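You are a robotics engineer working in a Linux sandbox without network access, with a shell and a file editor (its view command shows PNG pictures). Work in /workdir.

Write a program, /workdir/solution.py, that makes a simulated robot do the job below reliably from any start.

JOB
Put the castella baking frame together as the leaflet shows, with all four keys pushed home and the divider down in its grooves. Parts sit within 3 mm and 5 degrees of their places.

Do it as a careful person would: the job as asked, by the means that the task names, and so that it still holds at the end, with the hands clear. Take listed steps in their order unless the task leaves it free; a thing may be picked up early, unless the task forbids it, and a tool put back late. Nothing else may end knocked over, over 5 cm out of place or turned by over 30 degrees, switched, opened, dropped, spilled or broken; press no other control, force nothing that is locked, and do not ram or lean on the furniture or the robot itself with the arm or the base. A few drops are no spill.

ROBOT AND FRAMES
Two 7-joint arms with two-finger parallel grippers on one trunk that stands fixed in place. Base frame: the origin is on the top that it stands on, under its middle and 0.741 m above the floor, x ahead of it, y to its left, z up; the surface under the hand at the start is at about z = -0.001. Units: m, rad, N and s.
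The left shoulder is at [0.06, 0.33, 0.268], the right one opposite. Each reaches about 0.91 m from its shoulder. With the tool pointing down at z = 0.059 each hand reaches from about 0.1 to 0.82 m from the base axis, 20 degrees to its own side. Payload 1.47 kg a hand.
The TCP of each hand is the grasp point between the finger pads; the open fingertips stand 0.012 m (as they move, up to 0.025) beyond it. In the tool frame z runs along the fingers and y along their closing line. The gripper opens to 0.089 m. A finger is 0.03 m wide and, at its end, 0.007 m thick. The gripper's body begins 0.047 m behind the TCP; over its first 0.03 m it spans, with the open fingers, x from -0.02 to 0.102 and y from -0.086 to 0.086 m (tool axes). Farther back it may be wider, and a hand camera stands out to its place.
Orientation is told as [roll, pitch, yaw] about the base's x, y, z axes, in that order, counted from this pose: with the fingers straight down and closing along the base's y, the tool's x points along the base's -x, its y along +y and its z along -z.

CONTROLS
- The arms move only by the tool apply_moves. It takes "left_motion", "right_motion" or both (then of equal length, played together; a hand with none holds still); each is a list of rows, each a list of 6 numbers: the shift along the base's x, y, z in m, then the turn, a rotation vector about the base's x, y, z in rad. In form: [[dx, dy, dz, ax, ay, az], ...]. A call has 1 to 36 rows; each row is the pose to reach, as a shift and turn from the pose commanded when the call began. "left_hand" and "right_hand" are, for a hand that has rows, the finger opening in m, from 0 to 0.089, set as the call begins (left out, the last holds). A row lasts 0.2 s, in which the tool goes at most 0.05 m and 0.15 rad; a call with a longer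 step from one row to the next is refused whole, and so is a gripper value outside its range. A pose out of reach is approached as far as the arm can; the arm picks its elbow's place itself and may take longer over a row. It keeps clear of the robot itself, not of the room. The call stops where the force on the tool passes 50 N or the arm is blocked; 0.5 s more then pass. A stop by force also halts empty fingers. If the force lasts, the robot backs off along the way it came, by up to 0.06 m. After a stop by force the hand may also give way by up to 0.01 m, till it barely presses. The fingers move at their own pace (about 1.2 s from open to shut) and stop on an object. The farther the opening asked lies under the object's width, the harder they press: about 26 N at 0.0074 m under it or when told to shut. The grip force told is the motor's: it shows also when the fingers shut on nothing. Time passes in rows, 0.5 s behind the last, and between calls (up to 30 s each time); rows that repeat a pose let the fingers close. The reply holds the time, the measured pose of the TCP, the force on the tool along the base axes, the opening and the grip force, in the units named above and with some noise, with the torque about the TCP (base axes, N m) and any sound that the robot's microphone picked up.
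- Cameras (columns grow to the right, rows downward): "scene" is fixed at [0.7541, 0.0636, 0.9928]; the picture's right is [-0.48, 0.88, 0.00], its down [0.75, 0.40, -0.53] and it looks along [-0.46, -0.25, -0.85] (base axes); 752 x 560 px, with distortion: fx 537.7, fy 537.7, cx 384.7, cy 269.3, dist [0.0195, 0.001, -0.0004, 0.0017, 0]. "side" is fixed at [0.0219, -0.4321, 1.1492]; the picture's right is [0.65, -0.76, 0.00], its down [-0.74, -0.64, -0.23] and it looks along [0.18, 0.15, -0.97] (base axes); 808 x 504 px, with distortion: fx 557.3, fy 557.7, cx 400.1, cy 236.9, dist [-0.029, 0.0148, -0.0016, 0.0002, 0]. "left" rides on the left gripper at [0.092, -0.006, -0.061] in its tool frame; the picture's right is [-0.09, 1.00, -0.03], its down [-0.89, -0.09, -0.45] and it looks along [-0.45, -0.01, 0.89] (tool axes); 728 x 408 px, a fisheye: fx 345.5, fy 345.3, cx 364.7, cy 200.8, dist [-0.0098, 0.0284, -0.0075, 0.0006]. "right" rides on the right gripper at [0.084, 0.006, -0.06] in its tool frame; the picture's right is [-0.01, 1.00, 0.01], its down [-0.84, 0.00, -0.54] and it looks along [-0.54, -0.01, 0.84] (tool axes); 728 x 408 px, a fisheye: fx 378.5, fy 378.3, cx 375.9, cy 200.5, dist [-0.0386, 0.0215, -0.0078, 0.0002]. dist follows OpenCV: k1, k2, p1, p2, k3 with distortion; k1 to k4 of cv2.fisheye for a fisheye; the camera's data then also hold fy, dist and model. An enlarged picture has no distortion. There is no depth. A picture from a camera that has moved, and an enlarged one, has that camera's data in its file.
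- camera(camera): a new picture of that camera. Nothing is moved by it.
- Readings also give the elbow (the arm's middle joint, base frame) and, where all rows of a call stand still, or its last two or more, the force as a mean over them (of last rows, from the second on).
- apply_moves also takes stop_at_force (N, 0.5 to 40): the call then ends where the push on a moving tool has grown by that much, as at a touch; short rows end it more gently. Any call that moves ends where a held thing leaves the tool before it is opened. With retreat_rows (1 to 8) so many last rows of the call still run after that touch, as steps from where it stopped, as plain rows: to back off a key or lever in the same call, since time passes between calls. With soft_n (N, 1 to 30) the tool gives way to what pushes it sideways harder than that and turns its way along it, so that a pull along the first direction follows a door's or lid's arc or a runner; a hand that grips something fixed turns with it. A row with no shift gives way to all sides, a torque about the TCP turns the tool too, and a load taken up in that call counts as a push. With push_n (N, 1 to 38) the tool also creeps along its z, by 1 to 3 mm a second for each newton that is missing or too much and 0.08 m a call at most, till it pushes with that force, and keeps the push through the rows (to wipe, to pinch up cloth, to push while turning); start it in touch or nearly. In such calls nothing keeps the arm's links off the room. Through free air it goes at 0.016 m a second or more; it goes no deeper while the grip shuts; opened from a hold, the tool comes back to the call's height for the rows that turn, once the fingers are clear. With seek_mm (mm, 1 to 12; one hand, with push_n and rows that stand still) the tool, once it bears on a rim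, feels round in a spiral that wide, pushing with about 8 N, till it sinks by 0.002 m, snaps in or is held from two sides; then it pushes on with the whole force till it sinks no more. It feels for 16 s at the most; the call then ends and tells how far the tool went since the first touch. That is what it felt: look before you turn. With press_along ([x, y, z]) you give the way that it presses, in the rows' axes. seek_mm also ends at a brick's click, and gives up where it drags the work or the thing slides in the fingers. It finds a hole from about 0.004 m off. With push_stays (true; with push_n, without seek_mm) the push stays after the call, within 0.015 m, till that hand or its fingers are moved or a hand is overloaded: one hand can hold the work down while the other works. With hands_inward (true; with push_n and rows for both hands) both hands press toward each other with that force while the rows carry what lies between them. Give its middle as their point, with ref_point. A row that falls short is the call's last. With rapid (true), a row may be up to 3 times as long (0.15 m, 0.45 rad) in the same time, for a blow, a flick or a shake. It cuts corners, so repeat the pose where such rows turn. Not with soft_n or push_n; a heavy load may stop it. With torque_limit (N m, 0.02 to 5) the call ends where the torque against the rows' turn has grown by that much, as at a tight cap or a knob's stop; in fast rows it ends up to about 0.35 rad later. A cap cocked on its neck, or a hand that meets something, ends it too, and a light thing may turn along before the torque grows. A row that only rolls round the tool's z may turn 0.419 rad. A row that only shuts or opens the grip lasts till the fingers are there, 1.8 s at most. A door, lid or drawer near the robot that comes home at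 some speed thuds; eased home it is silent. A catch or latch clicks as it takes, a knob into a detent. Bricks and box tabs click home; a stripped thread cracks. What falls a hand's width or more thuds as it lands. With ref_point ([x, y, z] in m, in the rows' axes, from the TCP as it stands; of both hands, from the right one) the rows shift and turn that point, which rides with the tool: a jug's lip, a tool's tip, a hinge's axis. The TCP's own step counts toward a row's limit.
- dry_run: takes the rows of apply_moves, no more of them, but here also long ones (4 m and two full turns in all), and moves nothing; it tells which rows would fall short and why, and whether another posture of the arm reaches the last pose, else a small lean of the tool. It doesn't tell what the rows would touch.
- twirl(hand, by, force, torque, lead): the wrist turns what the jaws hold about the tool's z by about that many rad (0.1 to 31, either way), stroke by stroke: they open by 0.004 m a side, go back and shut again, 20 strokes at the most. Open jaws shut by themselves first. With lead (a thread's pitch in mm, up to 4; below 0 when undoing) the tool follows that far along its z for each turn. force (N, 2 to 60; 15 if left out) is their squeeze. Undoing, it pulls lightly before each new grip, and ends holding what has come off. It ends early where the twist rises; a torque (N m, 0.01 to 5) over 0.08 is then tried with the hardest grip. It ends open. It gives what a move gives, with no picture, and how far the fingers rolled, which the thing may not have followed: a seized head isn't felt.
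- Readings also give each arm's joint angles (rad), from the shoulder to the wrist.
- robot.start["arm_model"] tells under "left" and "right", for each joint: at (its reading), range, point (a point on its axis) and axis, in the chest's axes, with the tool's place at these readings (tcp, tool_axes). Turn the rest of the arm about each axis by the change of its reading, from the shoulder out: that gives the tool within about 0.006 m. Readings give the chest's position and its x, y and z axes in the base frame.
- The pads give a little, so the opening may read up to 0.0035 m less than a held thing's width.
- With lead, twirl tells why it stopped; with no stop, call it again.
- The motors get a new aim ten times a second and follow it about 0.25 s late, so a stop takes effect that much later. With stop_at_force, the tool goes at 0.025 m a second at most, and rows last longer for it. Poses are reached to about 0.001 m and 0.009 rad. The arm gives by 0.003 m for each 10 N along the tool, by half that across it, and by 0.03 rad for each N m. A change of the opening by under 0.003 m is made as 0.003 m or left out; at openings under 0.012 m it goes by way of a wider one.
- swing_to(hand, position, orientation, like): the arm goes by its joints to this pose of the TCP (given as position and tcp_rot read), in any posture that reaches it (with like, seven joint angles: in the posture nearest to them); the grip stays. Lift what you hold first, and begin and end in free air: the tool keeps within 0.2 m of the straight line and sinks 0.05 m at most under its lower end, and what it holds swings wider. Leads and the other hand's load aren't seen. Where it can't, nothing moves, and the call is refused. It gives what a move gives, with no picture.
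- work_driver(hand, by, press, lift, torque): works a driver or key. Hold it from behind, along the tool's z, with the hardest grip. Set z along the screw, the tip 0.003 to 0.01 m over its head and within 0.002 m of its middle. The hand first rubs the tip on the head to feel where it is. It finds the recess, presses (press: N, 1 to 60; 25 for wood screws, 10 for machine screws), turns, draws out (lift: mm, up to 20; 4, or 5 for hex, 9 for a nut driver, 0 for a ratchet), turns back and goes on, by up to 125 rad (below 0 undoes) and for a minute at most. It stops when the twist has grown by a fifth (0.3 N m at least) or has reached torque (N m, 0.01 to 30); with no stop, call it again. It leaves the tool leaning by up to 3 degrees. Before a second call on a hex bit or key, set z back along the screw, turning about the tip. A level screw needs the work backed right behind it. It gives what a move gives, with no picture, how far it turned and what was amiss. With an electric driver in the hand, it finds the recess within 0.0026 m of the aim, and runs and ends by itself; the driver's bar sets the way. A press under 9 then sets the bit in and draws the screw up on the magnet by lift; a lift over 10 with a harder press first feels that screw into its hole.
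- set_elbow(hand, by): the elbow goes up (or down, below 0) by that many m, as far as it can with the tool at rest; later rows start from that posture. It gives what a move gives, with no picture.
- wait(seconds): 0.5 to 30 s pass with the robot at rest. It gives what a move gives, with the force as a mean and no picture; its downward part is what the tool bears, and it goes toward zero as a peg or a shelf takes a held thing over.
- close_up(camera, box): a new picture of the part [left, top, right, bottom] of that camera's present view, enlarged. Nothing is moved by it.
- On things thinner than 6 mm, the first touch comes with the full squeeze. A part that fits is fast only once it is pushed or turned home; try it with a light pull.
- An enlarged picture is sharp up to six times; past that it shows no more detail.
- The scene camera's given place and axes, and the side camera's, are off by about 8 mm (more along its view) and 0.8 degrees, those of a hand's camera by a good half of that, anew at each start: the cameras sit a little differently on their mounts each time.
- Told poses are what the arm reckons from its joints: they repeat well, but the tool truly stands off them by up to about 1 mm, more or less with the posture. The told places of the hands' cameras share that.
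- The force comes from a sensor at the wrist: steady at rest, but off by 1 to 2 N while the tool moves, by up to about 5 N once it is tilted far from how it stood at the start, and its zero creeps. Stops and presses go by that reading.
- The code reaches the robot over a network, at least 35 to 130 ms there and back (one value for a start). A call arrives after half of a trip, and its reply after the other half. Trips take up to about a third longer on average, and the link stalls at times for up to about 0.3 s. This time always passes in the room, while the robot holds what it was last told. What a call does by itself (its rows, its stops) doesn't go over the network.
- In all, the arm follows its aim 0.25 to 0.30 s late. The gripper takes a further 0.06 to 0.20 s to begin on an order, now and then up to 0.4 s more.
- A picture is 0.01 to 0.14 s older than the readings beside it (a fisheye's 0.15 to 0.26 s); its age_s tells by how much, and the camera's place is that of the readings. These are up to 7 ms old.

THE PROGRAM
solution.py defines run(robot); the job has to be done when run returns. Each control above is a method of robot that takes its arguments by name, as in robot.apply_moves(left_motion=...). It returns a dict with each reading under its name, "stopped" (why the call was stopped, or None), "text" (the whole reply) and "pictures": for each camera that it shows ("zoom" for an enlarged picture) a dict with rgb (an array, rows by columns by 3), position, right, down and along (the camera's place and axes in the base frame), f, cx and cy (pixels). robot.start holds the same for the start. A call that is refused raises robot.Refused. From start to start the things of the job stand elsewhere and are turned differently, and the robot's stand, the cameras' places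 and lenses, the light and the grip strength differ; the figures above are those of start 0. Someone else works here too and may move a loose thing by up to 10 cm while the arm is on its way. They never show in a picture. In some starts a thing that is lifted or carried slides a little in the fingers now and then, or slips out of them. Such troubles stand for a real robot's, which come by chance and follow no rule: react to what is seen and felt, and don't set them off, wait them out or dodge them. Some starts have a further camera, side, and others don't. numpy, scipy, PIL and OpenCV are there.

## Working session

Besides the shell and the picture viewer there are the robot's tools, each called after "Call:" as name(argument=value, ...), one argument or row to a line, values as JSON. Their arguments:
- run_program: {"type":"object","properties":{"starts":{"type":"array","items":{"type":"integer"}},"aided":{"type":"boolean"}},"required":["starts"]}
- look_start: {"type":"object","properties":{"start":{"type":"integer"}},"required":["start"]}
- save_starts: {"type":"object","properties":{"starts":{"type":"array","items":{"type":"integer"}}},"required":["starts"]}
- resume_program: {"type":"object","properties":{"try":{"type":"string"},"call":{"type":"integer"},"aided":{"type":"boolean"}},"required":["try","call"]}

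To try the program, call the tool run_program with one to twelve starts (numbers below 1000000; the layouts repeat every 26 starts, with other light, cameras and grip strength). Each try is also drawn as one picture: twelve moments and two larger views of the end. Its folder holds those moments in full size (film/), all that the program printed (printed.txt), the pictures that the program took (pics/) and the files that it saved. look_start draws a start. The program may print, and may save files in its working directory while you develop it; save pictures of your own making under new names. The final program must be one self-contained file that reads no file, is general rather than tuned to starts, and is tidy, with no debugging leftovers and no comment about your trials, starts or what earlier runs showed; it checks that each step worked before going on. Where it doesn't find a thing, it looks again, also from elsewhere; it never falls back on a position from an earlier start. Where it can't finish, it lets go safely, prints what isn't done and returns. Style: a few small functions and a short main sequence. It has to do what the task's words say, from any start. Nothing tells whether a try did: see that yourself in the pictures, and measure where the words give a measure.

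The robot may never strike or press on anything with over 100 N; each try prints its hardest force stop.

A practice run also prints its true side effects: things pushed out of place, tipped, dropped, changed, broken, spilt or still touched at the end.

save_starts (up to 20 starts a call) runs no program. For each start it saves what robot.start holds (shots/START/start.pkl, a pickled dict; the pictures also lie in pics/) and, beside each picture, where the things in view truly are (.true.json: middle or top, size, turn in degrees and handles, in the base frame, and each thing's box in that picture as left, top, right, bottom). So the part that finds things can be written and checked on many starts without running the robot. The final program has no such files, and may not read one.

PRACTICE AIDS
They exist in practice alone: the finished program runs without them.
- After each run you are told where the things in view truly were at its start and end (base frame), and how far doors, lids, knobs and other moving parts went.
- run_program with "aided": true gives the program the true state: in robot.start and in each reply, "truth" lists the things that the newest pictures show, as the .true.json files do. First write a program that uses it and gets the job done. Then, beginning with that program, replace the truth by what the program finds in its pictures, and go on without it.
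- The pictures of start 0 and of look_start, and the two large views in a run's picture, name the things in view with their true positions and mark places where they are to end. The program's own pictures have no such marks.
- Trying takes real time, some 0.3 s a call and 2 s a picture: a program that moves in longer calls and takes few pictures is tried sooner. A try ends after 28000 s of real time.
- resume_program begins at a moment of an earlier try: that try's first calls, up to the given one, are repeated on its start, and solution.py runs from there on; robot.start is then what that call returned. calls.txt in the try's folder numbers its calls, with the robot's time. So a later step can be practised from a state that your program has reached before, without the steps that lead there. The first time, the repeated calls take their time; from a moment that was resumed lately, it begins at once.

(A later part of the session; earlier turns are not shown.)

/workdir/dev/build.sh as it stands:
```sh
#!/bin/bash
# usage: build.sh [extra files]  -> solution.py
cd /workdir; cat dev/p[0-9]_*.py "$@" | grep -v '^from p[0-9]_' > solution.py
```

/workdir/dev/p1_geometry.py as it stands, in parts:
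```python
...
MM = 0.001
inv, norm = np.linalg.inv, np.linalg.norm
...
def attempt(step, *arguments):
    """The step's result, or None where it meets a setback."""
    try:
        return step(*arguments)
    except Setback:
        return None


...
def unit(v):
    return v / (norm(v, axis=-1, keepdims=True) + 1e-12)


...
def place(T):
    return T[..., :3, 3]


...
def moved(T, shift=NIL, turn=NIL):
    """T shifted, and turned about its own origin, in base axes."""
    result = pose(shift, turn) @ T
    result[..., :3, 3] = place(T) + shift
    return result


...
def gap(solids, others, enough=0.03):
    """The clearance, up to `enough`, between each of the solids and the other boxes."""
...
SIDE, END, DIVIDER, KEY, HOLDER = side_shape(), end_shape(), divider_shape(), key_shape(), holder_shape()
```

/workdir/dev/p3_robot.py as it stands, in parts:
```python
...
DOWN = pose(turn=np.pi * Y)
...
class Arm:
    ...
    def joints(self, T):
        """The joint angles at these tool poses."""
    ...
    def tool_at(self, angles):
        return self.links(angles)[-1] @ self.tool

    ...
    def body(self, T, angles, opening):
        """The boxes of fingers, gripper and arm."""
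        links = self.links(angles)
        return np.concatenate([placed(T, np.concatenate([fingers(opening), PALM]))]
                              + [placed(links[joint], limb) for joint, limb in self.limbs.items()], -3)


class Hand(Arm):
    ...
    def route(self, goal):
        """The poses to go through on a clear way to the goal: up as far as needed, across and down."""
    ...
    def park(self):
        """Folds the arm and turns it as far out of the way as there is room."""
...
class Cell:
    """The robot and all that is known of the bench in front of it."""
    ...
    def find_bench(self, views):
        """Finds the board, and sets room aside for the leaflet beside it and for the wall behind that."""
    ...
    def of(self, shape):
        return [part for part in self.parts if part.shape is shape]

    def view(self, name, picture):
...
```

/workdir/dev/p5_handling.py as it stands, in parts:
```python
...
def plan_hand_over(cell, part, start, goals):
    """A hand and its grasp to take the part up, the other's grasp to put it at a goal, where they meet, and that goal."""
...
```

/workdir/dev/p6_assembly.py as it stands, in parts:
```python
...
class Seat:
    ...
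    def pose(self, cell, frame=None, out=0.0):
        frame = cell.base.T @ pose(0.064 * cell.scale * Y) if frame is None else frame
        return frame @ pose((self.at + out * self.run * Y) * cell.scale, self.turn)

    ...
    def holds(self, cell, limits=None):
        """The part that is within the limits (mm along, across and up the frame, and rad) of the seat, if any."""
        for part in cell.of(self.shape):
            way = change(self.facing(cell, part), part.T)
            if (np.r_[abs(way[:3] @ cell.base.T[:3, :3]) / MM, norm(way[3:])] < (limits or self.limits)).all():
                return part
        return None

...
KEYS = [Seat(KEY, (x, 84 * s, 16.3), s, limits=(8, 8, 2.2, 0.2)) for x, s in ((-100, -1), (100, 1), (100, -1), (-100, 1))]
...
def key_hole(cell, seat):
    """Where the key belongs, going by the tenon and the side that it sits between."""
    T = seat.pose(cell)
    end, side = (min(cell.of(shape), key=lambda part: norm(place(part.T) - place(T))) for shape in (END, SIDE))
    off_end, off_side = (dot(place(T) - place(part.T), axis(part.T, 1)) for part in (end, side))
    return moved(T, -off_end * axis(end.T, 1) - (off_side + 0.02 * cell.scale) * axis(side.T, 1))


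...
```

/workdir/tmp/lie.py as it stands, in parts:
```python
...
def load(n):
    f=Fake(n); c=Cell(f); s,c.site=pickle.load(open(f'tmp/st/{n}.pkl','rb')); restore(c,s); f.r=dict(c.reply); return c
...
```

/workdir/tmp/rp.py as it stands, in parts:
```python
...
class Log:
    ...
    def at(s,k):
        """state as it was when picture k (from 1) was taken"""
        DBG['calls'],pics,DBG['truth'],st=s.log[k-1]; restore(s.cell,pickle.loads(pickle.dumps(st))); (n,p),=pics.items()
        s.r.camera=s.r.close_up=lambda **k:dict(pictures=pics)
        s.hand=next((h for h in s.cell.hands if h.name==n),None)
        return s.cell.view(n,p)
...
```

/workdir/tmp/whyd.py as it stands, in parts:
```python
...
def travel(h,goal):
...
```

Call:
run_program(
  starts=[4,7,8,9,10,11],
  aided=true,
)

```text
start 4: the program ran to its end; ended at 624 s after 379 calls; force stops 0; side effects: none; picture: runs/018_start4/film.png
truly, at the start (base frame, m): long frame side middle [0.55, -0.033, 0.04], turned -4.0 degrees; short frame end middle [0.322, -0.02, 0.04], turned 10.0 degrees; long frame side middle [0.785, 0.027, 0.04], turned 101.0 degrees; loaf divider middle [0.268, -0.033, 0.04], turned -153.0 degrees; frame key middle [0.236, -0.131, 0.054], turned 23.0 degrees; frame key middle [0.213, -0.076, 0.054], turned 23.0 degrees; short frame end middle [0.618, 0.042, 0.04], turned 64.0 degrees; frame key middle [0.189, -0.02, 0.054], turned 23.0 degrees; frame key middle [0.166, 0.036, 0.054], turned 23.0 degrees; green prep board middle [0.527, 0.027, -0.001], turned -169.0 degrees; leaflet middle [0.579, -0.248, 0.126], turned -169.0 degrees; key holder middle [0.202, -0.051, 0.029], turned 23.0 degrees
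truly, at the end (base frame, m): long frame side middle [0.362, -0.008, 0.04], turned -79.0 degrees; short frame end middle [0.406, 0.102, 0.04], turned -79.0 degrees; long frame side middle [0.489, 0.017, 0.04], turned 101.0 degrees; loaf divider middle [0.426, 0.004, 0.04], turned -79.0 degrees; frame key middle [0.49, 0.119, 0.056], turned -79.0 degrees; frame key middle [0.361, -0.11, 0.056], turned 100.0 degrees; short frame end middle [0.444, -0.094, 0.04], turned -79.0 degrees; frame key middle [0.323, 0.085, 0.056], turned 101.0 degrees; frame key middle [0.528, -0.078, 0.056], turned -79.0 degrees; open biscuit bag middle [0.354, -0.688, 0.113], turned -73.0 degrees; open biscuit bag middle [0.419, -0.773, 0.113], turned 101.0 degrees; bag sealer power button middle [0.629, -0.646, 0.133], slid to -0.0 (shut 0.0, open 0.004); leaflet middle [0.579, -0.248, 0.126], turned -169.0 degrees
truly, parts that move: bag sealer power button slides from 0 (shut) to 4 (open) mm: -0 at the start, -0 to -0 on the way, -0 at the end
Setback: a key is not where it was.
The frame is together.
calls 379 pictures 91 real 1031 cpu 74

start 7: the program ran to its end; ended at 1077 s after 583 calls; force stops 0; side effects: none; picture: runs/018_start7/film.png
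truly, at the start (base frame, m): long frame side middle [0.491, -0.199, 0.036], turned 3.0 degrees; short frame end middle [0.276, -0.152, 0.036], turned -16.0 degrees; long frame side middle [0.83, -0.316, 0.036], turned 111.0 degrees; loaf divider middle [0.238, -0.137, 0.036], turned 152.0 degrees; frame key middle [0.09, -0.207, 0.05], turned -20.0 degrees; frame key middle [0.109, -0.154, 0.05], turned -20.0 degrees; short frame end middle [0.493, -0.282, 0.036], turned -67.0 degrees; frame key middle [0.128, -0.1, 0.05], turned -20.0 degrees; frame key middle [0.147, -0.047, 0.05], turned -20.0 degrees; leaflet middle [0.383, -0.445, 0.124], turned 165.0 degrees; green prep board middle [0.486, -0.177, -0.003], turned 167.0 degrees; bag sealer power button middle [0.289, -0.832, 0.131], slid to -0.0 (shut 0.0, open 0.004)
truly, at the end (base frame, m): long frame side middle [0.426, -0.074, 0.036], turned 167.0 degrees; short frame end middle [0.321, -0.112, 0.036], turned 167.0 degrees; long frame side middle [0.399, -0.192, 0.036], turned -13.0 degrees; loaf divider middle [0.238, -0.138, 0.036], turned 152.0 degrees; frame key middle [0.339, -0.035, 0.052], turned -14.0 degrees; frame key middle [0.361, -0.116, 0.01], turned -139.0 degrees; short frame end middle [0.504, -0.154, 0.036], turned 167.0 degrees; frame key middle [0.521, -0.076, 0.052], turned -13.0 degrees; frame key middle [0.486, -0.232, 0.052], turned 167.0 degrees; leaflet middle [0.383, -0.445, 0.124], turned 165.0 degrees; bag sealer power button middle [0.289, -0.832, 0.131], slid to -0.0 (shut 0.0, open 0.004); open biscuit bag middle [0.059, -0.735, 0.111], turned -122.0 degrees; bag sealer arm middle [0.282, -0.968, 0.25], turned to -0.0 degrees (shut 0.0, open 24.0)
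truly, parts that move: bag sealer power button slides from 0 (shut) to 4 (open) mm: -0 at the start, -0 to -0 on the way, -0 at the end; bag sealer arm turns from 0 (shut) to 24 (open) degrees: -0 at the start, -0 to -0 on the way, -0 at the end
Setback: a key is not where it was.
Setback: a move of the right hand was refused (it found no way there; nothing moved).
Setback: a key is not where it was.
Setback: a key is not where it was.
Setback: there is no way to get the key to its place.
Setback: there is no way to get the key to its place.
Setback: there is no way to get the key to its place.
Setback: there is no way to get the key to its place.
Setback: there is no way to get the key to its place.
Not in place: key, divider.
calls 583 pictures 158 real 1693 cpu 226

start 8: the program ran to its end; ended at 933 s after 480 calls; force stops 0; side effects: none; picture: runs/018_start8/film.png
truly, at the start (base frame, m): long frame side middle [0.505, -0.176, 0.041], turned 171.0 degrees; short frame end middle [0.361, -0.087, 0.041], turned -21.0 degrees; long frame side middle [0.883, -0.167, 0.041], turned -167.0 degrees; loaf divider middle [0.291, -0.074, 0.041], turned 173.0 degrees; frame key middle [0.187, -0.155, 0.056], turned -24.0 degrees; frame key middle [0.201, -0.1, 0.056], turned -13.0 degrees; short frame end middle [0.598, -0.097, 0.041], turned 85.0 degrees; frame key middle [0.194, -0.04, 0.056], turned -14.0 degrees; frame key middle [0.209, 0.022, 0.056], turned -10.0 degrees; leaflet middle [0.519, -0.361, 0.124], turned 173.0 degrees; key holder middle [0.185, -0.074, 0.029], turned -14.0 degrees; green prep board middle [0.555, -0.083, -0.002], turned 173.0 degrees; bag sealer power button middle [0.443, -0.754, 0.132], slid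 to -0.0 (shut 0.0, open 0.004); open biscuit bag middle [0.191, -0.69, 0.113], turned -128.0 degrees
truly, at the end (base frame, m): long frame side middle [0.491, 0.057, 0.041], turned 171.0 degrees; short frame end middle [0.376, 0.007, 0.041], turned -9.0 degrees; long frame side middle [0.47, -0.077, 0.041], turned -9.0 degrees; loaf divider middle [0.239, -0.077, 0.025], turned 96.0 degrees; frame key middle [0.188, -0.155, 0.056], turned -21.0 degrees; frame key middle [0.234, -0.04, 0.015], turned -18.0 degrees; short frame end middle [0.584, -0.027, 0.041], turned -9.0 degrees; frame key middle [0.527, -0.031, 0.015], turned 169.0 degrees; frame key middle [0.209, 0.022, 0.056], turned -10.0 degrees; leaflet middle [0.519, -0.361, 0.124], turned 173.0 degrees; open biscuit bag middle [0.191, -0.69, 0.113], turned -128.0 degrees; bag sealer power button middle [0.443, -0.754, 0.132], slid to -0.0 (shut 0.0, open 0.004)
truly, parts that move: bag sealer power button slides from 0 (shut) to 4 (open) mm: -0 at the start, -0 to -0 on the way, -0 at the end
Setback: a short end slipped out of the left hand.
Setback: a key is not where it was.
Setback: a short end slipped out of the left hand.
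Setback: a short end slipped out of the left hand.
Setback: the long side did not go home.
Setback: a key slipped out of the left hand.
Setback: the left hand did not arrive (None).
Setback: a key is nowhere to be seen.
Setback: a key is nowhere to be seen.
Not in place: key, key, key, key, divider.
calls 480 pictures 135 real 1437 cpu 157

start 9: the program ran to its end; ended at 1063 s after 563 calls; force stops 0; side effects: none; picture: runs/018_start9/film.png
truly, at the start (base frame, m): long frame side middle [0.478, 0.069, 0.045], turned 50.0 degrees; short frame end middle [0.35, -0.002, 0.045], turned -6.0 degrees; long frame side middle [0.886, 0.057, 0.045], turned 21.0 degrees; loaf divider middle [0.276, -0.027, 0.045], turned 14.0 degrees; frame key middle [0.193, -0.123, 0.06], turned 40.0 degrees; frame key middle [0.188, -0.078, 0.06], turned 33.0 degrees; short frame end middle [0.694, 0.106, 0.045], turned 3.0 degrees; frame key middle [0.156, -0.028, 0.06], turned 33.0 degrees; frame key middle [0.124, 0.021, 0.06], turned 33.0 degrees; leaflet middle [0.582, -0.197, 0.132], turned -166.0 degrees; green prep board middle [0.51, 0.074, 0.005], turned -166.0 degrees; key holder middle [0.174, -0.056, 0.035], turned 33.0 degrees
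truly, at the end (base frame, m): long frame side middle [0.5, 0.043, 0.045], turned 104.0 degrees; short frame end middle [0.462, -0.067, 0.045], turned 104.0 degrees; long frame side middle [0.377, 0.013, 0.045], turned -76.0 degrees; loaf divider middle [0.276, -0.027, 0.045], turned 14.0 degrees; frame key middle [0.334, 0.103, 0.062], turned 104.0 degrees; frame key middle [0.373, 0.159, 0.022], turned -78.0 degrees; short frame end middle [0.415, 0.123, 0.045], turned 104.0 degrees; frame key middle [0.543, -0.047, 0.062], turned -76.0 degrees; frame key middle [0.382, -0.087, 0.062], turned 104.0 degrees; open biscuit bag middle [0.446, -0.615, 0.12], turned -60.0 degrees; leaflet middle [0.582, -0.197, 0.132], turned -166.0 degrees; bag sealer power button middle [0.653, -0.592, 0.139], slid to -0.0 (shut 0.0, open 0.004); open biscuit bag middle [0.45, -0.729, 0.12], turned -76.0 degrees
truly, parts that move: bag sealer power button slides from 0 (shut) to 4 (open) mm: -0 at the start, -0 to -0 on the way, -0 at the end
Setback: a long side slipped out of the right hand.
Setback: a key is not where it was.
Setback: a key is not where it was.
Setback: a move of the right hand was refused (it found no way there; nothing moved).
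Setback: a move of the right hand was refused (it found no way there; nothing moved).
Setback: the fingers did not close on the key.
Setback: there is no way to get the key to its place.
Setback: there is no way to get the key to its place.
Setback: there is no way to get the key to its place.
Not in place: key, divider.
calls 563 pictures 153 real 1660 cpu 258

start 10: the program ran to its end; ended at 1135 s after 596 calls; force stops 0; side effects: none; picture: runs/018_start10/film.png
truly, at the start (base frame, m): long frame side middle [0.492, -0.209, 0.041], turned -179.0 degrees; short frame end middle [0.383, -0.124, 0.041], turned 107.0 degrees; long frame side middle [0.838, -0.155, 0.041], turned -177.0 degrees; loaf divider middle [0.236, -0.07, 0.041], turned -176.0 degrees; frame key middle [0.174, -0.17, 0.056], turned 5.0 degrees; frame key middle [0.168, -0.108, 0.056], turned 5.0 degrees; short frame end middle [0.623, -0.086, 0.041], turned -100.0 degrees; frame key middle [0.163, -0.047, 0.056], turned 5.0 degrees; frame key middle [0.158, 0.014, 0.056], turned 5.0 degrees; leaflet middle [0.484, -0.35, 0.126], turned 178.0 degrees; green prep board middle [0.509, -0.07, -0.001], turned 178.0 degrees; key holder middle [0.166, -0.081, 0.029], turned 5.0 degrees
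truly, at the end (base frame, m): long frame side middle [0.418, 0.057, 0.041], turned 178.0 degrees; short frame end middle [0.314, -0.005, 0.041], turned -3.0 degrees; long frame side middle [0.412, -0.074, 0.041], turned -2.0 degrees; loaf divider middle [0.236, -0.07, 0.041], turned -176.0 degrees; frame key middle [0.318, 0.082, 0.058], turned -1.0 degrees; frame key middle [0.513, -0.099, 0.058], turned 178.0 degrees; short frame end middle [0.517, -0.012, 0.041], turned 178.0 degrees; frame key middle [0.706, -0.075, 0.012], turned -62.0 degrees; frame key middle [0.463, -0.004, 0.016], turned 172.0 degrees; leaflet middle [0.484, -0.35, 0.126], turned 178.0 degrees; open biscuit bag middle [0.248, -0.724, 0.114], turned -98.0 degrees; bag sealer power button middle [0.46, -0.749, 0.133], slid to -0.0 (shut 0.0, open 0.004)
truly, parts that move: bag sealer power button slides from 0 (shut) to 4 (open) mm: -0 at the start, -0 to -0 on the way, -0 at the end
Setback: a key is not where it was.
Setback: a key is not where it was.
Setback: the left hand did not arrive (None).
Setback: a key is not where it was.
Setback: a key is not where it was.
Setback: a move of the right hand was refused (it found no way there; nothing moved).
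Setback: a move of the right hand was refused (it found no way there; nothing moved).
Setback: a move of the right hand was refused (it found no way there; nothing moved).
Setback: a move of the right hand was refused (it found no way there; nothing moved).
Not in place: key, key, divider.
calls 596 pictures 160 real 1712 cpu 244

start 11: the program ran to its end; ended at 994 s after 503 calls; force stops 0; side effects: none; picture: runs/018_start11/film.png
truly, at the start (base frame, m): long frame side middle [0.62, -0.166, 0.042], turned -114.0 degrees; short frame end middle [0.32, -0.124, 0.042], turned 3.0 degrees; long frame side middle [0.852, -0.242, 0.042], turned 97.0 degrees; loaf divider middle [0.272, -0.139, 0.042], turned -8.0 degrees; frame key middle [0.17, -0.199, 0.057], turned -10.0 degrees; frame key middle [0.164, -0.14, 0.057], turned -12.0 degrees; short frame end middle [0.573, -0.184, 0.042], turned -23.0 degrees; frame key middle [0.177, -0.08, 0.057], turned -12.0 degrees; frame key middle [0.19, -0.019, 0.057], turned -12.0 degrees; leaflet middle [0.48, -0.421, 0.127], turned 170.0 degrees; green prep board middle [0.531, -0.146, 0.0], turned 170.0 degrees; key holder middle [0.169, -0.113, 0.031], turned -12.0 degrees; bag sealer power button middle [0.383, -0.81, 0.134], slid to -0.0 (shut 0.0, open 0.004)
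truly, at the end (base frame, m): long frame side middle [0.456, -0.129, 0.042], turned -10.0 degrees; short frame end middle [0.368, -0.047, 0.042], turned 170.0 degrees; long frame side middle [0.479, 0.0, 0.042], turned 170.0 degrees; loaf divider middle [0.272, -0.14, 0.042], turned -8.0 degrees; frame key middle [0.383, 0.038, 0.059], turned -11.0 degrees; frame key middle [0.428, -0.067, 0.013], turned 59.0 degrees; short frame end middle [0.568, -0.083, 0.042], turned 170.0 degrees; frame key middle [0.353, -0.132, 0.059], turned 170.0 degrees; frame key middle [0.583, 0.002, 0.059], turned -10.0 degrees; leaflet middle [0.48, -0.421, 0.127], turned 170.0 degrees; open biscuit bag middle [0.154, -0.748, 0.116], turned 93.0 degrees; bag sealer power button middle [0.383, -0.81, 0.134], slid to -0.0 (shut 0.0, open 0.004)
truly, parts that move: bag sealer power button slides from 0 (shut) to 4 (open) mm: -0 at the start, -0 to -0 on the way, -0 at the end
Setback: the left hand did not arrive (None).
Setback: a key is not where it was.
Setback: a key is not where it was.
Setback: there is no way to get the key to its place.
Setback: there is no way to get the key to its place.
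Setback: there is no way to get the key to its place.
Setback: there is no way to get the key to its place.
Setback: there is no way to get the key to its place.
Setback: there is no way to get the key to its place.
Not in place: key, divider.
calls 503 pictures 145 real 1538 cpu 250
```

```bash
cd /workdir && for s in 4 7 9 10 11; do echo "== $s"; grep -v -E "long side|short end|holder|divider|look|^Setback| key 0| key moved \[0. 0. 0. 0" runs/018_start$s/notes.txt | grep -B4 -E "SETBACK.* (look|travel)$" | sed -E 's/ +/ /g; s/\[ /[/g' | cut -c1-130; done
```

```text
== 4
== 7
== 9
== 10
#306 relocate key [0.86 0.89 0.26]
#306 key moved [-0.1 0.1 -0.3 6.2 -2.9 3.3] sup 0.92/125 err [-0.3 0.8 -1.3 -0.2 0. ]
#306 seated [0.3 -0.29 -0.27 6.15 -2.87 5.19]
#306 lift key left 2.31 0.0404 [0. 0. 0.05] [0. 0. -1.]
#311 SETBACK insert_keys fetch lift take_up take travel
== 11
#228 relocate key [0.78 0.14 0.25]
#228 key moved [0.1 -1.5 0.3 5.2 0.7 0.3] sup 0.80/141 err [-0.2 -0.1 -0.6 -0.3 0. ]
#228 seated [-0.26 -0.51 0.26 5.17 0.72 -0.02]
#228 lift key left 1.67 0.0323 [0. 0. 0.05] [0. 0. -1.]
#232 SETBACK insert_keys fetch lift take_up take travel
```

```bash
cd /workdir && for s in 4 7 9 10 11; do echo "== $s"; grep -v -E "long side|short end|holder|divider|[0-9] look|^Setback| key 0| key moved \[0. 0. 0. 0" runs/018_start$s/notes.txt | grep -B4 -E "SETBACK.* look$" | sed -E 's/ +/ /g; s/\[ /[/g' | cut -c1-130; done
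```

```text
== 4
#235 relocate key [0.83 0.84 0.23]
#235 key moved [0. 0.8 0. -0. -0. 7.3] sup 0.90/59 err [-1. 0.2 -0.5 180. 0. ]
#244 relocate key [0.44 0.17 0.27]
#244 key moved [-0.9 0.4 0.3 0.4 4.7 2. ] sup 0.48/143 err [-0.8 1.4 -0.9 180. 0. ]
#244 SETBACK insert_keys lower_into look
== 7
#199 relocate key [0.87 0.59 0.87]
#199 key moved [1.5 -0. 0. -0. -0. 19.6] sup 0.98/56 err [1.2 0.9 0.2 180.2 0. ]
#209 relocate key [0.38 0.26 0.1 ]
#209 key moved [-0.2 1. 2.1 20.8 -14.7 -1.2] sup 0.41/177 err [-1.2 0. 1.3 179.7 0. ]
#209 SETBACK insert_keys lower_into look
--
#386 STOP apply_moves stopped in row 8 (right hand): the force on the tool changed by as much as was asked; the commanded pose now
#386 pushed [0.07 0.17 17.67 -2.87 -0.1 4.14] [-0.5 -1.2 1.9]
#390 relocate key [0.55 0.52 0.36]
#390 key moved [-0.8 1.7 -1.8 46. -3.3 20.3] sup 0.59/126 err [-1.4 -1.8 -20.4 180.7 15. ]
#390 SETBACK insert_keys lower_into look
--
#418 relocate key [0.82 0.25 0.23]
#418 key moved [1.3 0.2 1.6 3.1 -28.2 23.5] sup 0.92/59 err [0.5 0.2 0.1 180.5 15. ]
#428 relocate key [0.35 0.32 0.12]
#428 key moved [0.1 -0.6 0. -41.8 18.3 0.6] sup 0.39/168 err [1.9 7. 0.1 180.3 11. ]
#428 SETBACK insert_keys lower_into look
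== 9
#251 relocate key [0.88 0.88 0.17]
#251 key moved [0.4 0.1 0. -0. -0. -31.3] sup 0.98/69 err [-0.5 0.2 -0.3 180.3 0. ]
#260 relocate key [0.45 0.35]
#260 key moved [-0.5 0.1 2. -19.6 61.5 1.5] sup 0.49/161 err [-0.8 0.3 1.2 180. 0. ]
#260 SETBACK insert_keys lower_into look
--
#295 relocate key [0.88 0.9 -0.03]
#295 key moved [0.4 0.6 0. -0. 0. -20.7] sup 0.97/59 err [-0.4 1.1 0.9 179.7 0. ]
#304 relocate key [0.46 0.33]
#304 key moved [-0.3 -0.2 -2.3 6.9 6.2 4.8] sup 0.50/175 err [-0.7 0.1 2.2 180.5 1. ]
#304 SETBACK insert_keys lower_into look
== 10
#189 relocate key [0.72 0.71 -0.07]
#189 key moved [1. -0.6 0. -0. 0. -65.1] sup 0.81/59 err [-0.5 -0.3 -0.9 179.8 0. ]
#198 relocate key [0.51 0.39 0.07]
#198 key moved [0.3 -0. 0.6 5.2 7.1 -2.8] sup 0.57/164 err [0.2 -0.6 0. 180.2 0. ]
#198 SETBACK insert_keys lower_into look
--
#232 relocate key [0.84 0.84 0.24]
#232 key moved [0.5 -0. 0. 0. -0. -39.9] sup 0.91/59 err [0.3 -1.3 0. 180.1 0. ]
#241 relocate key [0.52 0.32]
#241 key moved [0. -0.1 -0.6 5. -2.6 -0.6] sup 0.52/179 err [0.1 0.6 -0. 179.7 1. ]
#241 SETBACK insert_keys lower_into look
--
#338 relocate key [0.81 0.81 0.17]
#338 key moved [0.8 0.9 0. 0. -0. -13.5] sup 0.88/61 err [-1.1 0.3 0.3 179.6 0. ]
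#347 relocate key [0.41 0.08]
#347 key moved [-0.4 0.4 -1.3 -0.4 12.9 -0.2] sup 0.45/170 err [-0.2 0.3 -0.9 179.5 0. ]
#347 SETBACK insert_keys lower_into look
--
#412 relocate key [0.82 0.8 0.31]
#412 key moved [1.5 -0.5 0. -0. -0. 6. ] sup 0.88/81 err [0.3 -1.5 0.1 178.6 0. ]
#421 relocate key [0.38 0.26 0.45]
#421 key moved [0.8 9.9 0.5 111.8 -8.8 12.3] sup 0.59/183 err [0.5 10.7 1.1 180.7 0. ]
#421 SETBACK insert_keys lower_into look
== 11
#259 relocate key [0.87 0.87 0.36]
#259 key moved [0.5 0. 0. 0. 0. -19.6] sup 0.95/69 err [0.1 0.5 -1.2 180.6 0. ]
#271 relocate key [0.48 0.47 0.35]
#271 key moved [-0.1 0. -0.4 8.4 -0.7 -0.8] sup 0.50/184 err [-0.3 -0.1 0.9 179.8 1. ]
#271 SETBACK insert_keys lower_into look
--
#301 found key [0.43 -0.07 0.01] [0. -1. 0.] 0.768
#301 lift key right 2.84 0.0323 [-0.01 0. 0.05] [0.3 0. -0.96]
#315 relocate key [0.52 0.17 0. ]
#315 key moved [0.2 -0.6 -0.9 21.7 4.3 2.8] sup 0.56/137 err [0.2 0.7 -1.3 179.9 0. ]
#315 SETBACK insert_keys lower_into look
```

```bash
cd /workdir && for s in 7 8 9 10 11; do echo "== $s"; grep -v -E "relocate|moved \[|[0-9] look| key 0|found" runs/018_start$s/notes.txt | grep -B2 -E "SETBACK.* (order|travel|check_load|slide_home|take)$" | grep -v "^Setb" | sed -E 's/ +/ /g; s/\[ /[/g' | cut -c1-120; done; sed -n '229,233p' runs/018_start11/calls.txt; sed -n '307,312p' runs/018_start10/calls.txt
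```

```text
== 7
#242 hand over [0.68 -0.16 0.08] [0. 0. 0.05] [0. 0. -1.]
#242 lift key right 2.39 0.0312 [-0.02 0. -0.01] [1. 0. 0.]
#251 SETBACK insert_keys fetch lift hand_over travel swing order
== 8
#83 grip short end 0.0192 0.019 [-0.1 0.1 -0.3]
#84 STOP apply_moves stopped in row 4 (left hand): the held thing left the tool; the commanded pose is now the measured 
#84 SETBACK join set_down travel glide order check_load
--
#180 grip short end 0.0192 0.019 [0.1 0. 0.1]
#182 STOP swing_to stopped (left hand): the held thing left the tool; the commanded pose is now the measured one
#182 SETBACK join set_down travel swing order check_load
--
#224 grip short end 0.0192 0.019 [-1. 0.2 -0.1]
#229 STOP swing_to stopped (left hand): the held thing left the tool; the commanded pose is now the measured one
#229 SETBACK join set_down travel swing order check_load
--
#341 slid False [-0.25 -0.17 -0.43 -3.95 0.63 5.43] [-0.2 -0.5 0. ] [0.8 -0.6 0.5]
#342 slid False [-0.27 -0.67 -0.23 -2.96 0.48 0.43] [-1.3 -2. 1.3] [-0.1 0.2 0.5]
#350 SETBACK join slide_home
--
#409 STOP swing_to stopped (left hand): the held thing left the tool; the commanded pose is now the measured one
#409 SOUND heard: thud
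#409 SETBACK insert_keys lower_into travel swing order check_load
#410 SETBACK survey overview scan aim_camera travel
== 9
#153 grip long side 0.0175 0.0176 [0. 0.4 0.4]
#154 STOP apply_moves stopped in row 5 (right hand): the held thing left the tool; the commanded pose is now the measure
#154 SETBACK join set_down travel glide order check_load
--
#310 set down [-0.09 -0.06 -0.62 1.65 -1.46 -2.72]
#336 lift key right 3.44 0.0317 [0.02 0. 0.01] [-0.7 0. -0.72]
#346 SETBACK insert_keys lower_into travel swing order
#350 set down [0.32 -0.48 -0.19 1.69 -5.08 3.42]
#376 lift key right 3.44 0.0317 [0.02 0. 0.01] [-0.7 0. -0.72]
#385 SETBACK insert_keys lower_into travel swing order
#389 set down [-0.52 -0.23 -0.04 -1.61 0.33 -2.7 ]
#416 lift key right 3.44 0.0317 [0.02 0. 0.01] [-0.7 0. -0.72]
#424 SETBACK insert_keys fetch lift take_up take
== 10
#306 seated [0.3 -0.29 -0.27 6.15 -2.87 5.19]
#306 lift key left 2.31 0.0404 [0. 0. 0.05] [0. 0. -1.]
#311 SETBACK insert_keys fetch lift take_up take travel
--
#453 hand over [0.69 -0.02 0.08] [0. 0. 0.05] [0. 0. -1.]
#453 lift key left 2.42 0.0323 [-0.02 0. -0.01] [1. 0. 0.]
#475 SETBACK insert_keys lower_into travel swing order
--
#506 hand over [0.63 -0.01 0.08] [0. 0. 0.05] [0. 0. -1.]
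#506 lift key right 2.26 0.0404 [0. 0.02 0.02] [0. -1. 0.]
#514 SETBACK insert_keys fetch lift hand_over travel swing order
--
#545 hand over [0.63 -0.01 0.08] [0. 0. 0.05] [0. 0. -1.]
#545 lift key right 2.68 0.0404 [0. 0.02 0. ] [0. -1. 0.]
#552 SETBACK insert_keys fetch lift hand_over travel swing order
--
#582 hand over [0.63 -0.01 0.08] [0. 0. 0.05] [0. 0. -1.]
#582 lift key right 3.34 0.0404 [0. 0.02 -0.01] [0. -1. 0.]
#589 SETBACK insert_keys fetch lift hand_over travel swing order
== 11
#228 seated [-0.26 -0.51 0.26 5.17 0.72 -0.02]
#228 lift key left 1.67 0.0323 [0. 0. 0.05] [0. 0. -1.]
#232 SETBACK insert_keys fetch lift take_up take travel
229 402.0 s swing_to
230 404.8 s apply_moves
231 408.8 s swing_to
232 410.6 s apply_moves
233 412.7 s apply_moves
307 570.5 s swing_to
308 571.6 s apply_moves
309 573.8 s apply_moves
310 579.0 s swing_to
311 581.1 s apply_moves
312 583.4 s apply_moves
```

```bash
cd /workdir && cat > solution.py <<'EOF'
def run(robot):
    print(robot.start['text'][:900])
EOF
```

```text
(no output)
```

Call:
resume_program(
  try="018_start11",
  call=232,
)

```text
start 11: the program ran to its end; ended at 411 s after 0 calls; force stops 0; side effects: none; picture: runs/019_start11/film.png
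truly, at the start (base frame, m): long frame side middle [0.62, -0.166, 0.042], turned -114.0 degrees; short frame end middle [0.32, -0.124, 0.042], turned 3.0 degrees; long frame side middle [0.852, -0.242, 0.042], turned 97.0 degrees; loaf divider middle [0.272, -0.139, 0.042], turned -8.0 degrees; frame key middle [0.17, -0.199, 0.057], turned -10.0 degrees; frame key middle [0.164, -0.14, 0.057], turned -12.0 degrees; short frame end middle [0.573, -0.184, 0.042], turned -23.0 degrees; frame key middle [0.177, -0.08, 0.057], turned -12.0 degrees; frame key middle [0.19, -0.019, 0.057], turned -12.0 degrees; leaflet middle [0.48, -0.421, 0.127], turned 170.0 degrees; green prep board middle [0.531, -0.146, 0.0], turned 170.0 degrees; key holder middle [0.169, -0.113, 0.031], turned -12.0 degrees; bag sealer power button middle [0.383, -0.81, 0.134], slid to -0.0 (shut 0.0, open 0.004)
truly, at the end (base frame, m): long frame side middle [0.456, -0.129, 0.042], turned -10.0 degrees; short frame end middle [0.368, -0.047, 0.042], turned 170.0 degrees; long frame side middle [0.479, 0.0, 0.042], turned 170.0 degrees; loaf divider middle [0.272, -0.139, 0.042], turned -8.0 degrees; frame key middle [0.171, -0.199, 0.057], turned -10.0 degrees; frame key middle [0.164, -0.14, 0.057], turned -12.0 degrees; short frame end middle [0.568, -0.083, 0.042], turned 170.0 degrees; frame key middle [0.353, -0.132, 0.059], turned 170.0 degrees; frame key middle [0.584, 0.002, 0.059], turned -10.0 degrees; key holder middle [0.169, -0.113, 0.031], turned -12.0 degrees; leaflet middle [0.48, -0.421, 0.127], turned 170.0 degrees; open biscuit bag middle [0.154, -0.748, 0.116], turned 93.0 degrees
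truly, parts that move: bag sealer power button slides from 0 (shut) to 4 (open) mm: -0 at the start, -0 to -0 on the way, -0 at the end
t: 410.6
left_position: [0.1639, -0.14, 0.2704]
left_tcp_rot: [0.002, -0.002, 1.36]
left_ft_force: [0.2, 0.3, 0.1]
left_wrist_torque: [-0.04, 0.03, -0.02]
left_grip_width: 0.0324
left_gripper_force: 0.0
left_joint angles: [1.204, 0.017, 0.15, 1.899, -0.002, 1.229, -0.428]
left_elbow: [0.0728, 0.2739, 0.56]
left hand out of reach, approached as far as the arm can: row 6 (row 6: the arm would meet the other arm; short by 0.006 m and 0.0 rad)
right_position: [0.3011, -0.4946, 0.368]
right_tcp_rot: [-0.002, 0.0, 1.916]
right_ft_force: [0.2, 0.5, 0.5]
right_wrist_torque: [-0.08, 0.04, -0.01]
right_grip_width: 0.036
right_gripper_force: 0.0
right_joint angles: [-0.588, -0.618, -0.009, 2.189, -0.003, 1.569, 0.63]
right_elbow: [-0.046, -0.2601, 0.537]
left joints allow a turn about the tool's z of: [0.0, -3.491]
chest position: [0.0003, -0.0001, 0.2681]
chest axes: [[1.0, 0.0, 0.0], [0.0, 1.0, 0
```

```bash
cd /workdir && cat > dev/x6.py <<'EOF'


def _run(robot):
    cell = Cell(robot)
    cell.find_bench([cell.view(name, picture) for name, picture in robot.start["pictures"].items()])
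    L, R = cell.hands
    rng = np.random.default_rng(0); out = []
    R.park(); L.park()
    for rp in (None, pose((0.4, -0.05, 0.16), 0.0 * Z) @ DOWN, pose((0.45, -0.02, 0.2), 0.8 * X) @ pose(turn=1.5 * Z) @ DOWN):
        L.park()
        if rp is not None:
            R.travel(rp)
        for yaw in (0.3, 1.4, 2.5, -2.5):
            for lean in ((0,) if rp is None else (0, -0.8)):
                start = pose((0.36, 0.08, 0.27) if rp is None else (0.42, 0.24, 0.22), lean * X) @ pose(turn=yaw * Z) @ DOWN
                if not attempt(lambda: L.travel(start) or 1):
                    continue
                for k in range(10):
                    target = (np.array([0.08, -0.26, 0.22]) + rng.normal(0, (0.05, 0.01, 0.07))) if rp is None else place(rp) + rng.normal(0, 0.03, 3)
                    rows = np.linspace(0, 1, 37)[1:, None] * np.r_[target - place(L.aim), 0, 0, 0]
                    r = robot.dry_run(left_motion=rows.tolist())
                    out.append((L.aim, rows, R.T, R.angles, r["text"]))
    pickle.dump((robot.start, out), open("dry.pkl", "wb"))
    print(out[0][-1][:700]); print({k: str(v)[:80] for k, v in r.items() if k != "text"})
EOF
dev/build.sh dev/dbg.py dev/x6.py
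```

```text
(no output)
```

Call:
run_program(
  starts=[19],
  aided=true,
)

```text
start 19: the program ran to its end; ended at 105 s after 233 calls; force stops 0; side effects: none; picture: runs/020_start19/film.png
truly, at the start (base frame, m): long frame side middle [0.448, 0.044, 0.042], turned 78.0 degrees; short frame end middle [0.4, -0.166, 0.042], turned 46.0 degrees; long frame side middle [0.414, 0.391, 0.042], turned 180.0 degrees; loaf divider middle [0.339, -0.214, 0.042], turned 82.0 degrees; frame key middle [0.431, -0.33, 0.056], turned 73.0 degrees; frame key middle [0.375, -0.313, 0.056], turned 73.0 degrees; short frame end middle [0.432, 0.247, 0.042], turned -26.0 degrees; frame key middle [0.318, -0.295, 0.056], turned 73.0 degrees; frame key middle [0.262, -0.278, 0.056], turned 73.0 degrees; green prep board middle [0.366, 0.059, 0.002], turned -98.0 degrees; key holder middle [0.35, -0.305, 0.031], turned 73.0 degrees; leaflet middle [0.643, 0.022, 0.129], turned -98.0 degrees
truly, at the end (base frame, m): long frame side middle [0.448, 0.044, 0.042], turned 78.0 degrees; short frame end middle [0.4, -0.166, 0.042], turned 46.0 degrees; long frame side middle [0.414, 0.391, 0.042], turned 180.0 degrees; loaf divider middle [0.339, -0.214, 0.042], turned 82.0 degrees; frame key middle [0.431, -0.33, 0.056], turned 73.0 degrees; frame key middle [0.375, -0.313, 0.056], turned 73.0 degrees; short frame end middle [0.432, 0.247, 0.042], turned -26.0 degrees; frame key middle [0.318, -0.295, 0.056], turned 73.0 degrees; frame key middle [0.262, -0.278, 0.056], turned 73.0 degrees; leaflet middle [0.643, 0.022, 0.129], turned -98.0 degrees; green prep board middle [0.366, 0.059, 0.002], turned -98.0 degrees; key holder middle [0.35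, -0.305, 0.031], turned 73.0 degrees
left hand would fall short: row 23, 24, 25, 26, 27, 28, 29, 30, 31, 32, 33, 34, 35, 36 (row 23: the arm would meet the other arm; short by 0.009 m and 0.0 rad; no clear posture reaches the last pose f
{'stopped': 'None', 'every row is in reach': '', 'truth': "[{'name': 'long frame side', 'centre': [0.448, 0.044, 0.042], 'size': [0.259, 0.", 'pictures': '{}'}
calls 233 pictures 0 real 133 cpu 2
```

```bash
cd /workdir && cat > tmp/dry.py <<'EOF'
from rp import *
import re,collections
r=R(); r.start,out=pickle.load(open('runs/020_start19/dry.pkl','rb')); c=Cell(r); L,Rr=c.hands
print(out[0][-1])
nm=['pad','pad','back','back','kn','kn','kn2','kn2','palm','body','cam','plug','wrist','fore','upper','column']
res=collections.defaultdict(list)
for aim,rows,T,A,text in out:
    m=re.search(r'\(row (\d+): ([^;]*); short by ([\d.]+) m',text)
    if not m or 'other arm' not in m[2]: res[m[2] if m else 'none'].append(0); continue
    d=rows[int(m[1])-1,:3]; P=moved(aim,d-unit(d)*float(m[3]))
    a=L.body(P,L.joints(P),.089); b=np.r_[Rr.body(T,A,.089),Rr.column]
    G=np.array([gap(a[:,None],x[None],.2) for x in b]); j,i=np.unravel_index(G.argmin(),G.shape)
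    res[tuple(sorted((nm[i],nm[j])))].append(int(G.min()/MM))
for k,v in res.items(): print(k,sorted(v) if type(k) is tuple else len(v))
EOF
python tmp/dry.py
```

```text
left hand would fall short: row 23, 24, 25, 26, 27, 28, 29, 30, 31, 32, 33, 34, 35, 36 (row 23: the arm would meet the other arm; short by 0.009 m and 0.0 rad; no clear posture reaches the last pose from here)
('cam', 'upper') [-5, 0, 1, 2, 4, 6, 9, 9, 9, 13, 14, 15, 18, 19, 21, 24, 26, 32, 33]
('upper', 'wrist') [-18, -3]
('kn2', 'upper') [0, 11, 13, 16, 18, 18, 19, 19, 23, 34]
('plug', 'upper') [3, 4, 7, 9, 9, 10, 11, 13, 15]
('wrist', 'wrist') [-43, -42, -42, -42, -41, -39, -39, -39, -37, -37, -37, -37, -36, -35, -34, -33, -32, -32, -28, -28, -26, -25, -23, -21]
('cam', 'kn2') [-34]
none 114
joint 7 at its end (1 is at the shoulder) 3
('body', 'cam') [-56, -56, -55, -51, -49, -44, -42, -38, -37, -37]
('body', 'wrist') [-34]
('body', 'palm') [-50]
('body', 'body') [-32, -20]
('body', 'plug') [-48, -31, -30]
('cam', 'palm') [-35]
```

```bash
cd /workdir && cat > tmp/k2.py <<'EOF'
from rp import *
for run,call in (('018_start10',514),('018_start7',251)):
    L=Log(run)
    k=max(i for i,e in enumerate(L.log) if e[0]<call)+1
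    v=L.at(k); c=L.cell; h=L.hand
    key=min(c.of(KEY),key=lambda k:norm(place(k.T)-place(h.T)))
    holes=np.array([key_hole(c,s) for s in KEYS if not s.holds(c)])
    giver,give,rec,spot,goal=plan_hand_over(c,key,key.T,holes); print(giver.name,h.name,place(spot),place(give.approach))
    h.aim=key.T@give.approach; h.load=key; h.hold=give.hold; c.reply[h.name+'_joint angles']=h.joints(h.aim)
    r=h.route(spot@inv(h.hold))
    for T in r: print(place(T),h.joints(T))
    for a,b in zip(r,r[1:]): print(place(h.tool_at(np.linspace(h.joints(a),h.joints(b),7))).T)
EOF
python tmp/k2.py
```

```text
right right [ 0.69 -0.02  0.08] [0.   0.02 0.02]
[ 0.69 -0.06  0.06] [ 0.41  0.99  0.    1.03 -0.    1.13  2.5 ]
[ 0.69 -0.02  0.1 ] [ 0.28  0.83  0.    1.35  0.98  0.94 -1.85]
[[ 0.7   0.69  0.68  0.68  0.68  0.69  0.69]
 [-0.06 -0.04 -0.03 -0.02 -0.02 -0.01 -0.02]
 [ 0.06  0.06  0.07  0.07  0.08  0.09  0.1 ]]
left right [ 0.68 -0.16  0.08] [-0.02  0.   -0.01]
[ 0.26 -0.03  0.13] [ 1.   -0.21 -0.    2.57 -0.    0.78  2.63]
[ 0.67 -0.14  0.13] [ 0.55  0.96  0.    1.01 -0.71  1.54  2.12]
[[ 0.26  0.33  0.4   0.48  0.55  0.62  0.67]
 [-0.03 -0.01 -0.   -0.02 -0.04 -0.09 -0.14]
 [ 0.13  0.14  0.15  0.15  0.14  0.14  0.13]]
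```

```bash
cd /workdir; ls; ls dev tmp runs; wc -l dev/p*.py; cat dev/build.sh
```

```text
dev
pics
runs
shots
solution.py
start0
tmp
dev:
build.sh
dbg.py
p1_geometry.py
p2_views.py
p3_robot.py
p4_vision.py
p5_handling.py
p6_assembly.py
x1.py
x2.py
x3.py
x4.py
x5.py
x6.py
x_base.py

runs:
003_start1
004_start19
006_start19
007_start19
008_start19
009_start1
010_start0
010_start1
010_start6
011_start11
011_start20
011_start6
012_start6
013_start13
013_start23
013_start3
013_start6
013_start7
013_start9
014_start0
015_start0
015_start5
016_start1
016_start3
017_start14
017_start19
017_start2
017_start6
018_start10
018_start11
018_start4
018_start7
018_start8
018_start9
019_start11
020_start19

tmp:
a.jpg
a.png
all.sh
cal0.pkl
cal1.pkl
cal11.pkl
cal13.pkl
cal20.pkl
cal23.pkl
cal3.pkl
cal6.pkl
cal7.pkl
cal9.pkl
col.py
draw.py
drop.py
dry.py
e.py
ed.py
f1.txt
f2.txt
fake.py
k1.py
k2.py
k3.py
keys.py
lay.png
lay.py
lay2.png
lie.py
m0.jpg
m12.jpg
m18.jpg
m24.jpg
m6.jpg
measure.py
mont.py
mv.py
n.sh
o1.txt
o2.txt
off.py
pil.py
pil2.py
rp.py
sb.sh
see.py
st
t1.py
t2.py
t3.py
t4.py
t5.py
t6.py
tb.py
tile.py
w0.png
w1.png
w11.png
w14.png
w2.png
w3.png
w6.png
w7.png
why.py
why6.py
whyd.py
  264 dev/p1_geometry.py
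  140 dev/p2_views.py
  338 dev/p3_robot.py
  384 dev/p4_vision.py
  254 dev/p5_handling.py
  338 dev/p6_assembly.py
 1718 total
#!/bin/bash
# usage: build.sh [extra files]  -> solution.py
cd /workdir; cat dev/p[0-9]_*.py "$@" | grep -v '^from p[0-9]_' > solution.py
```

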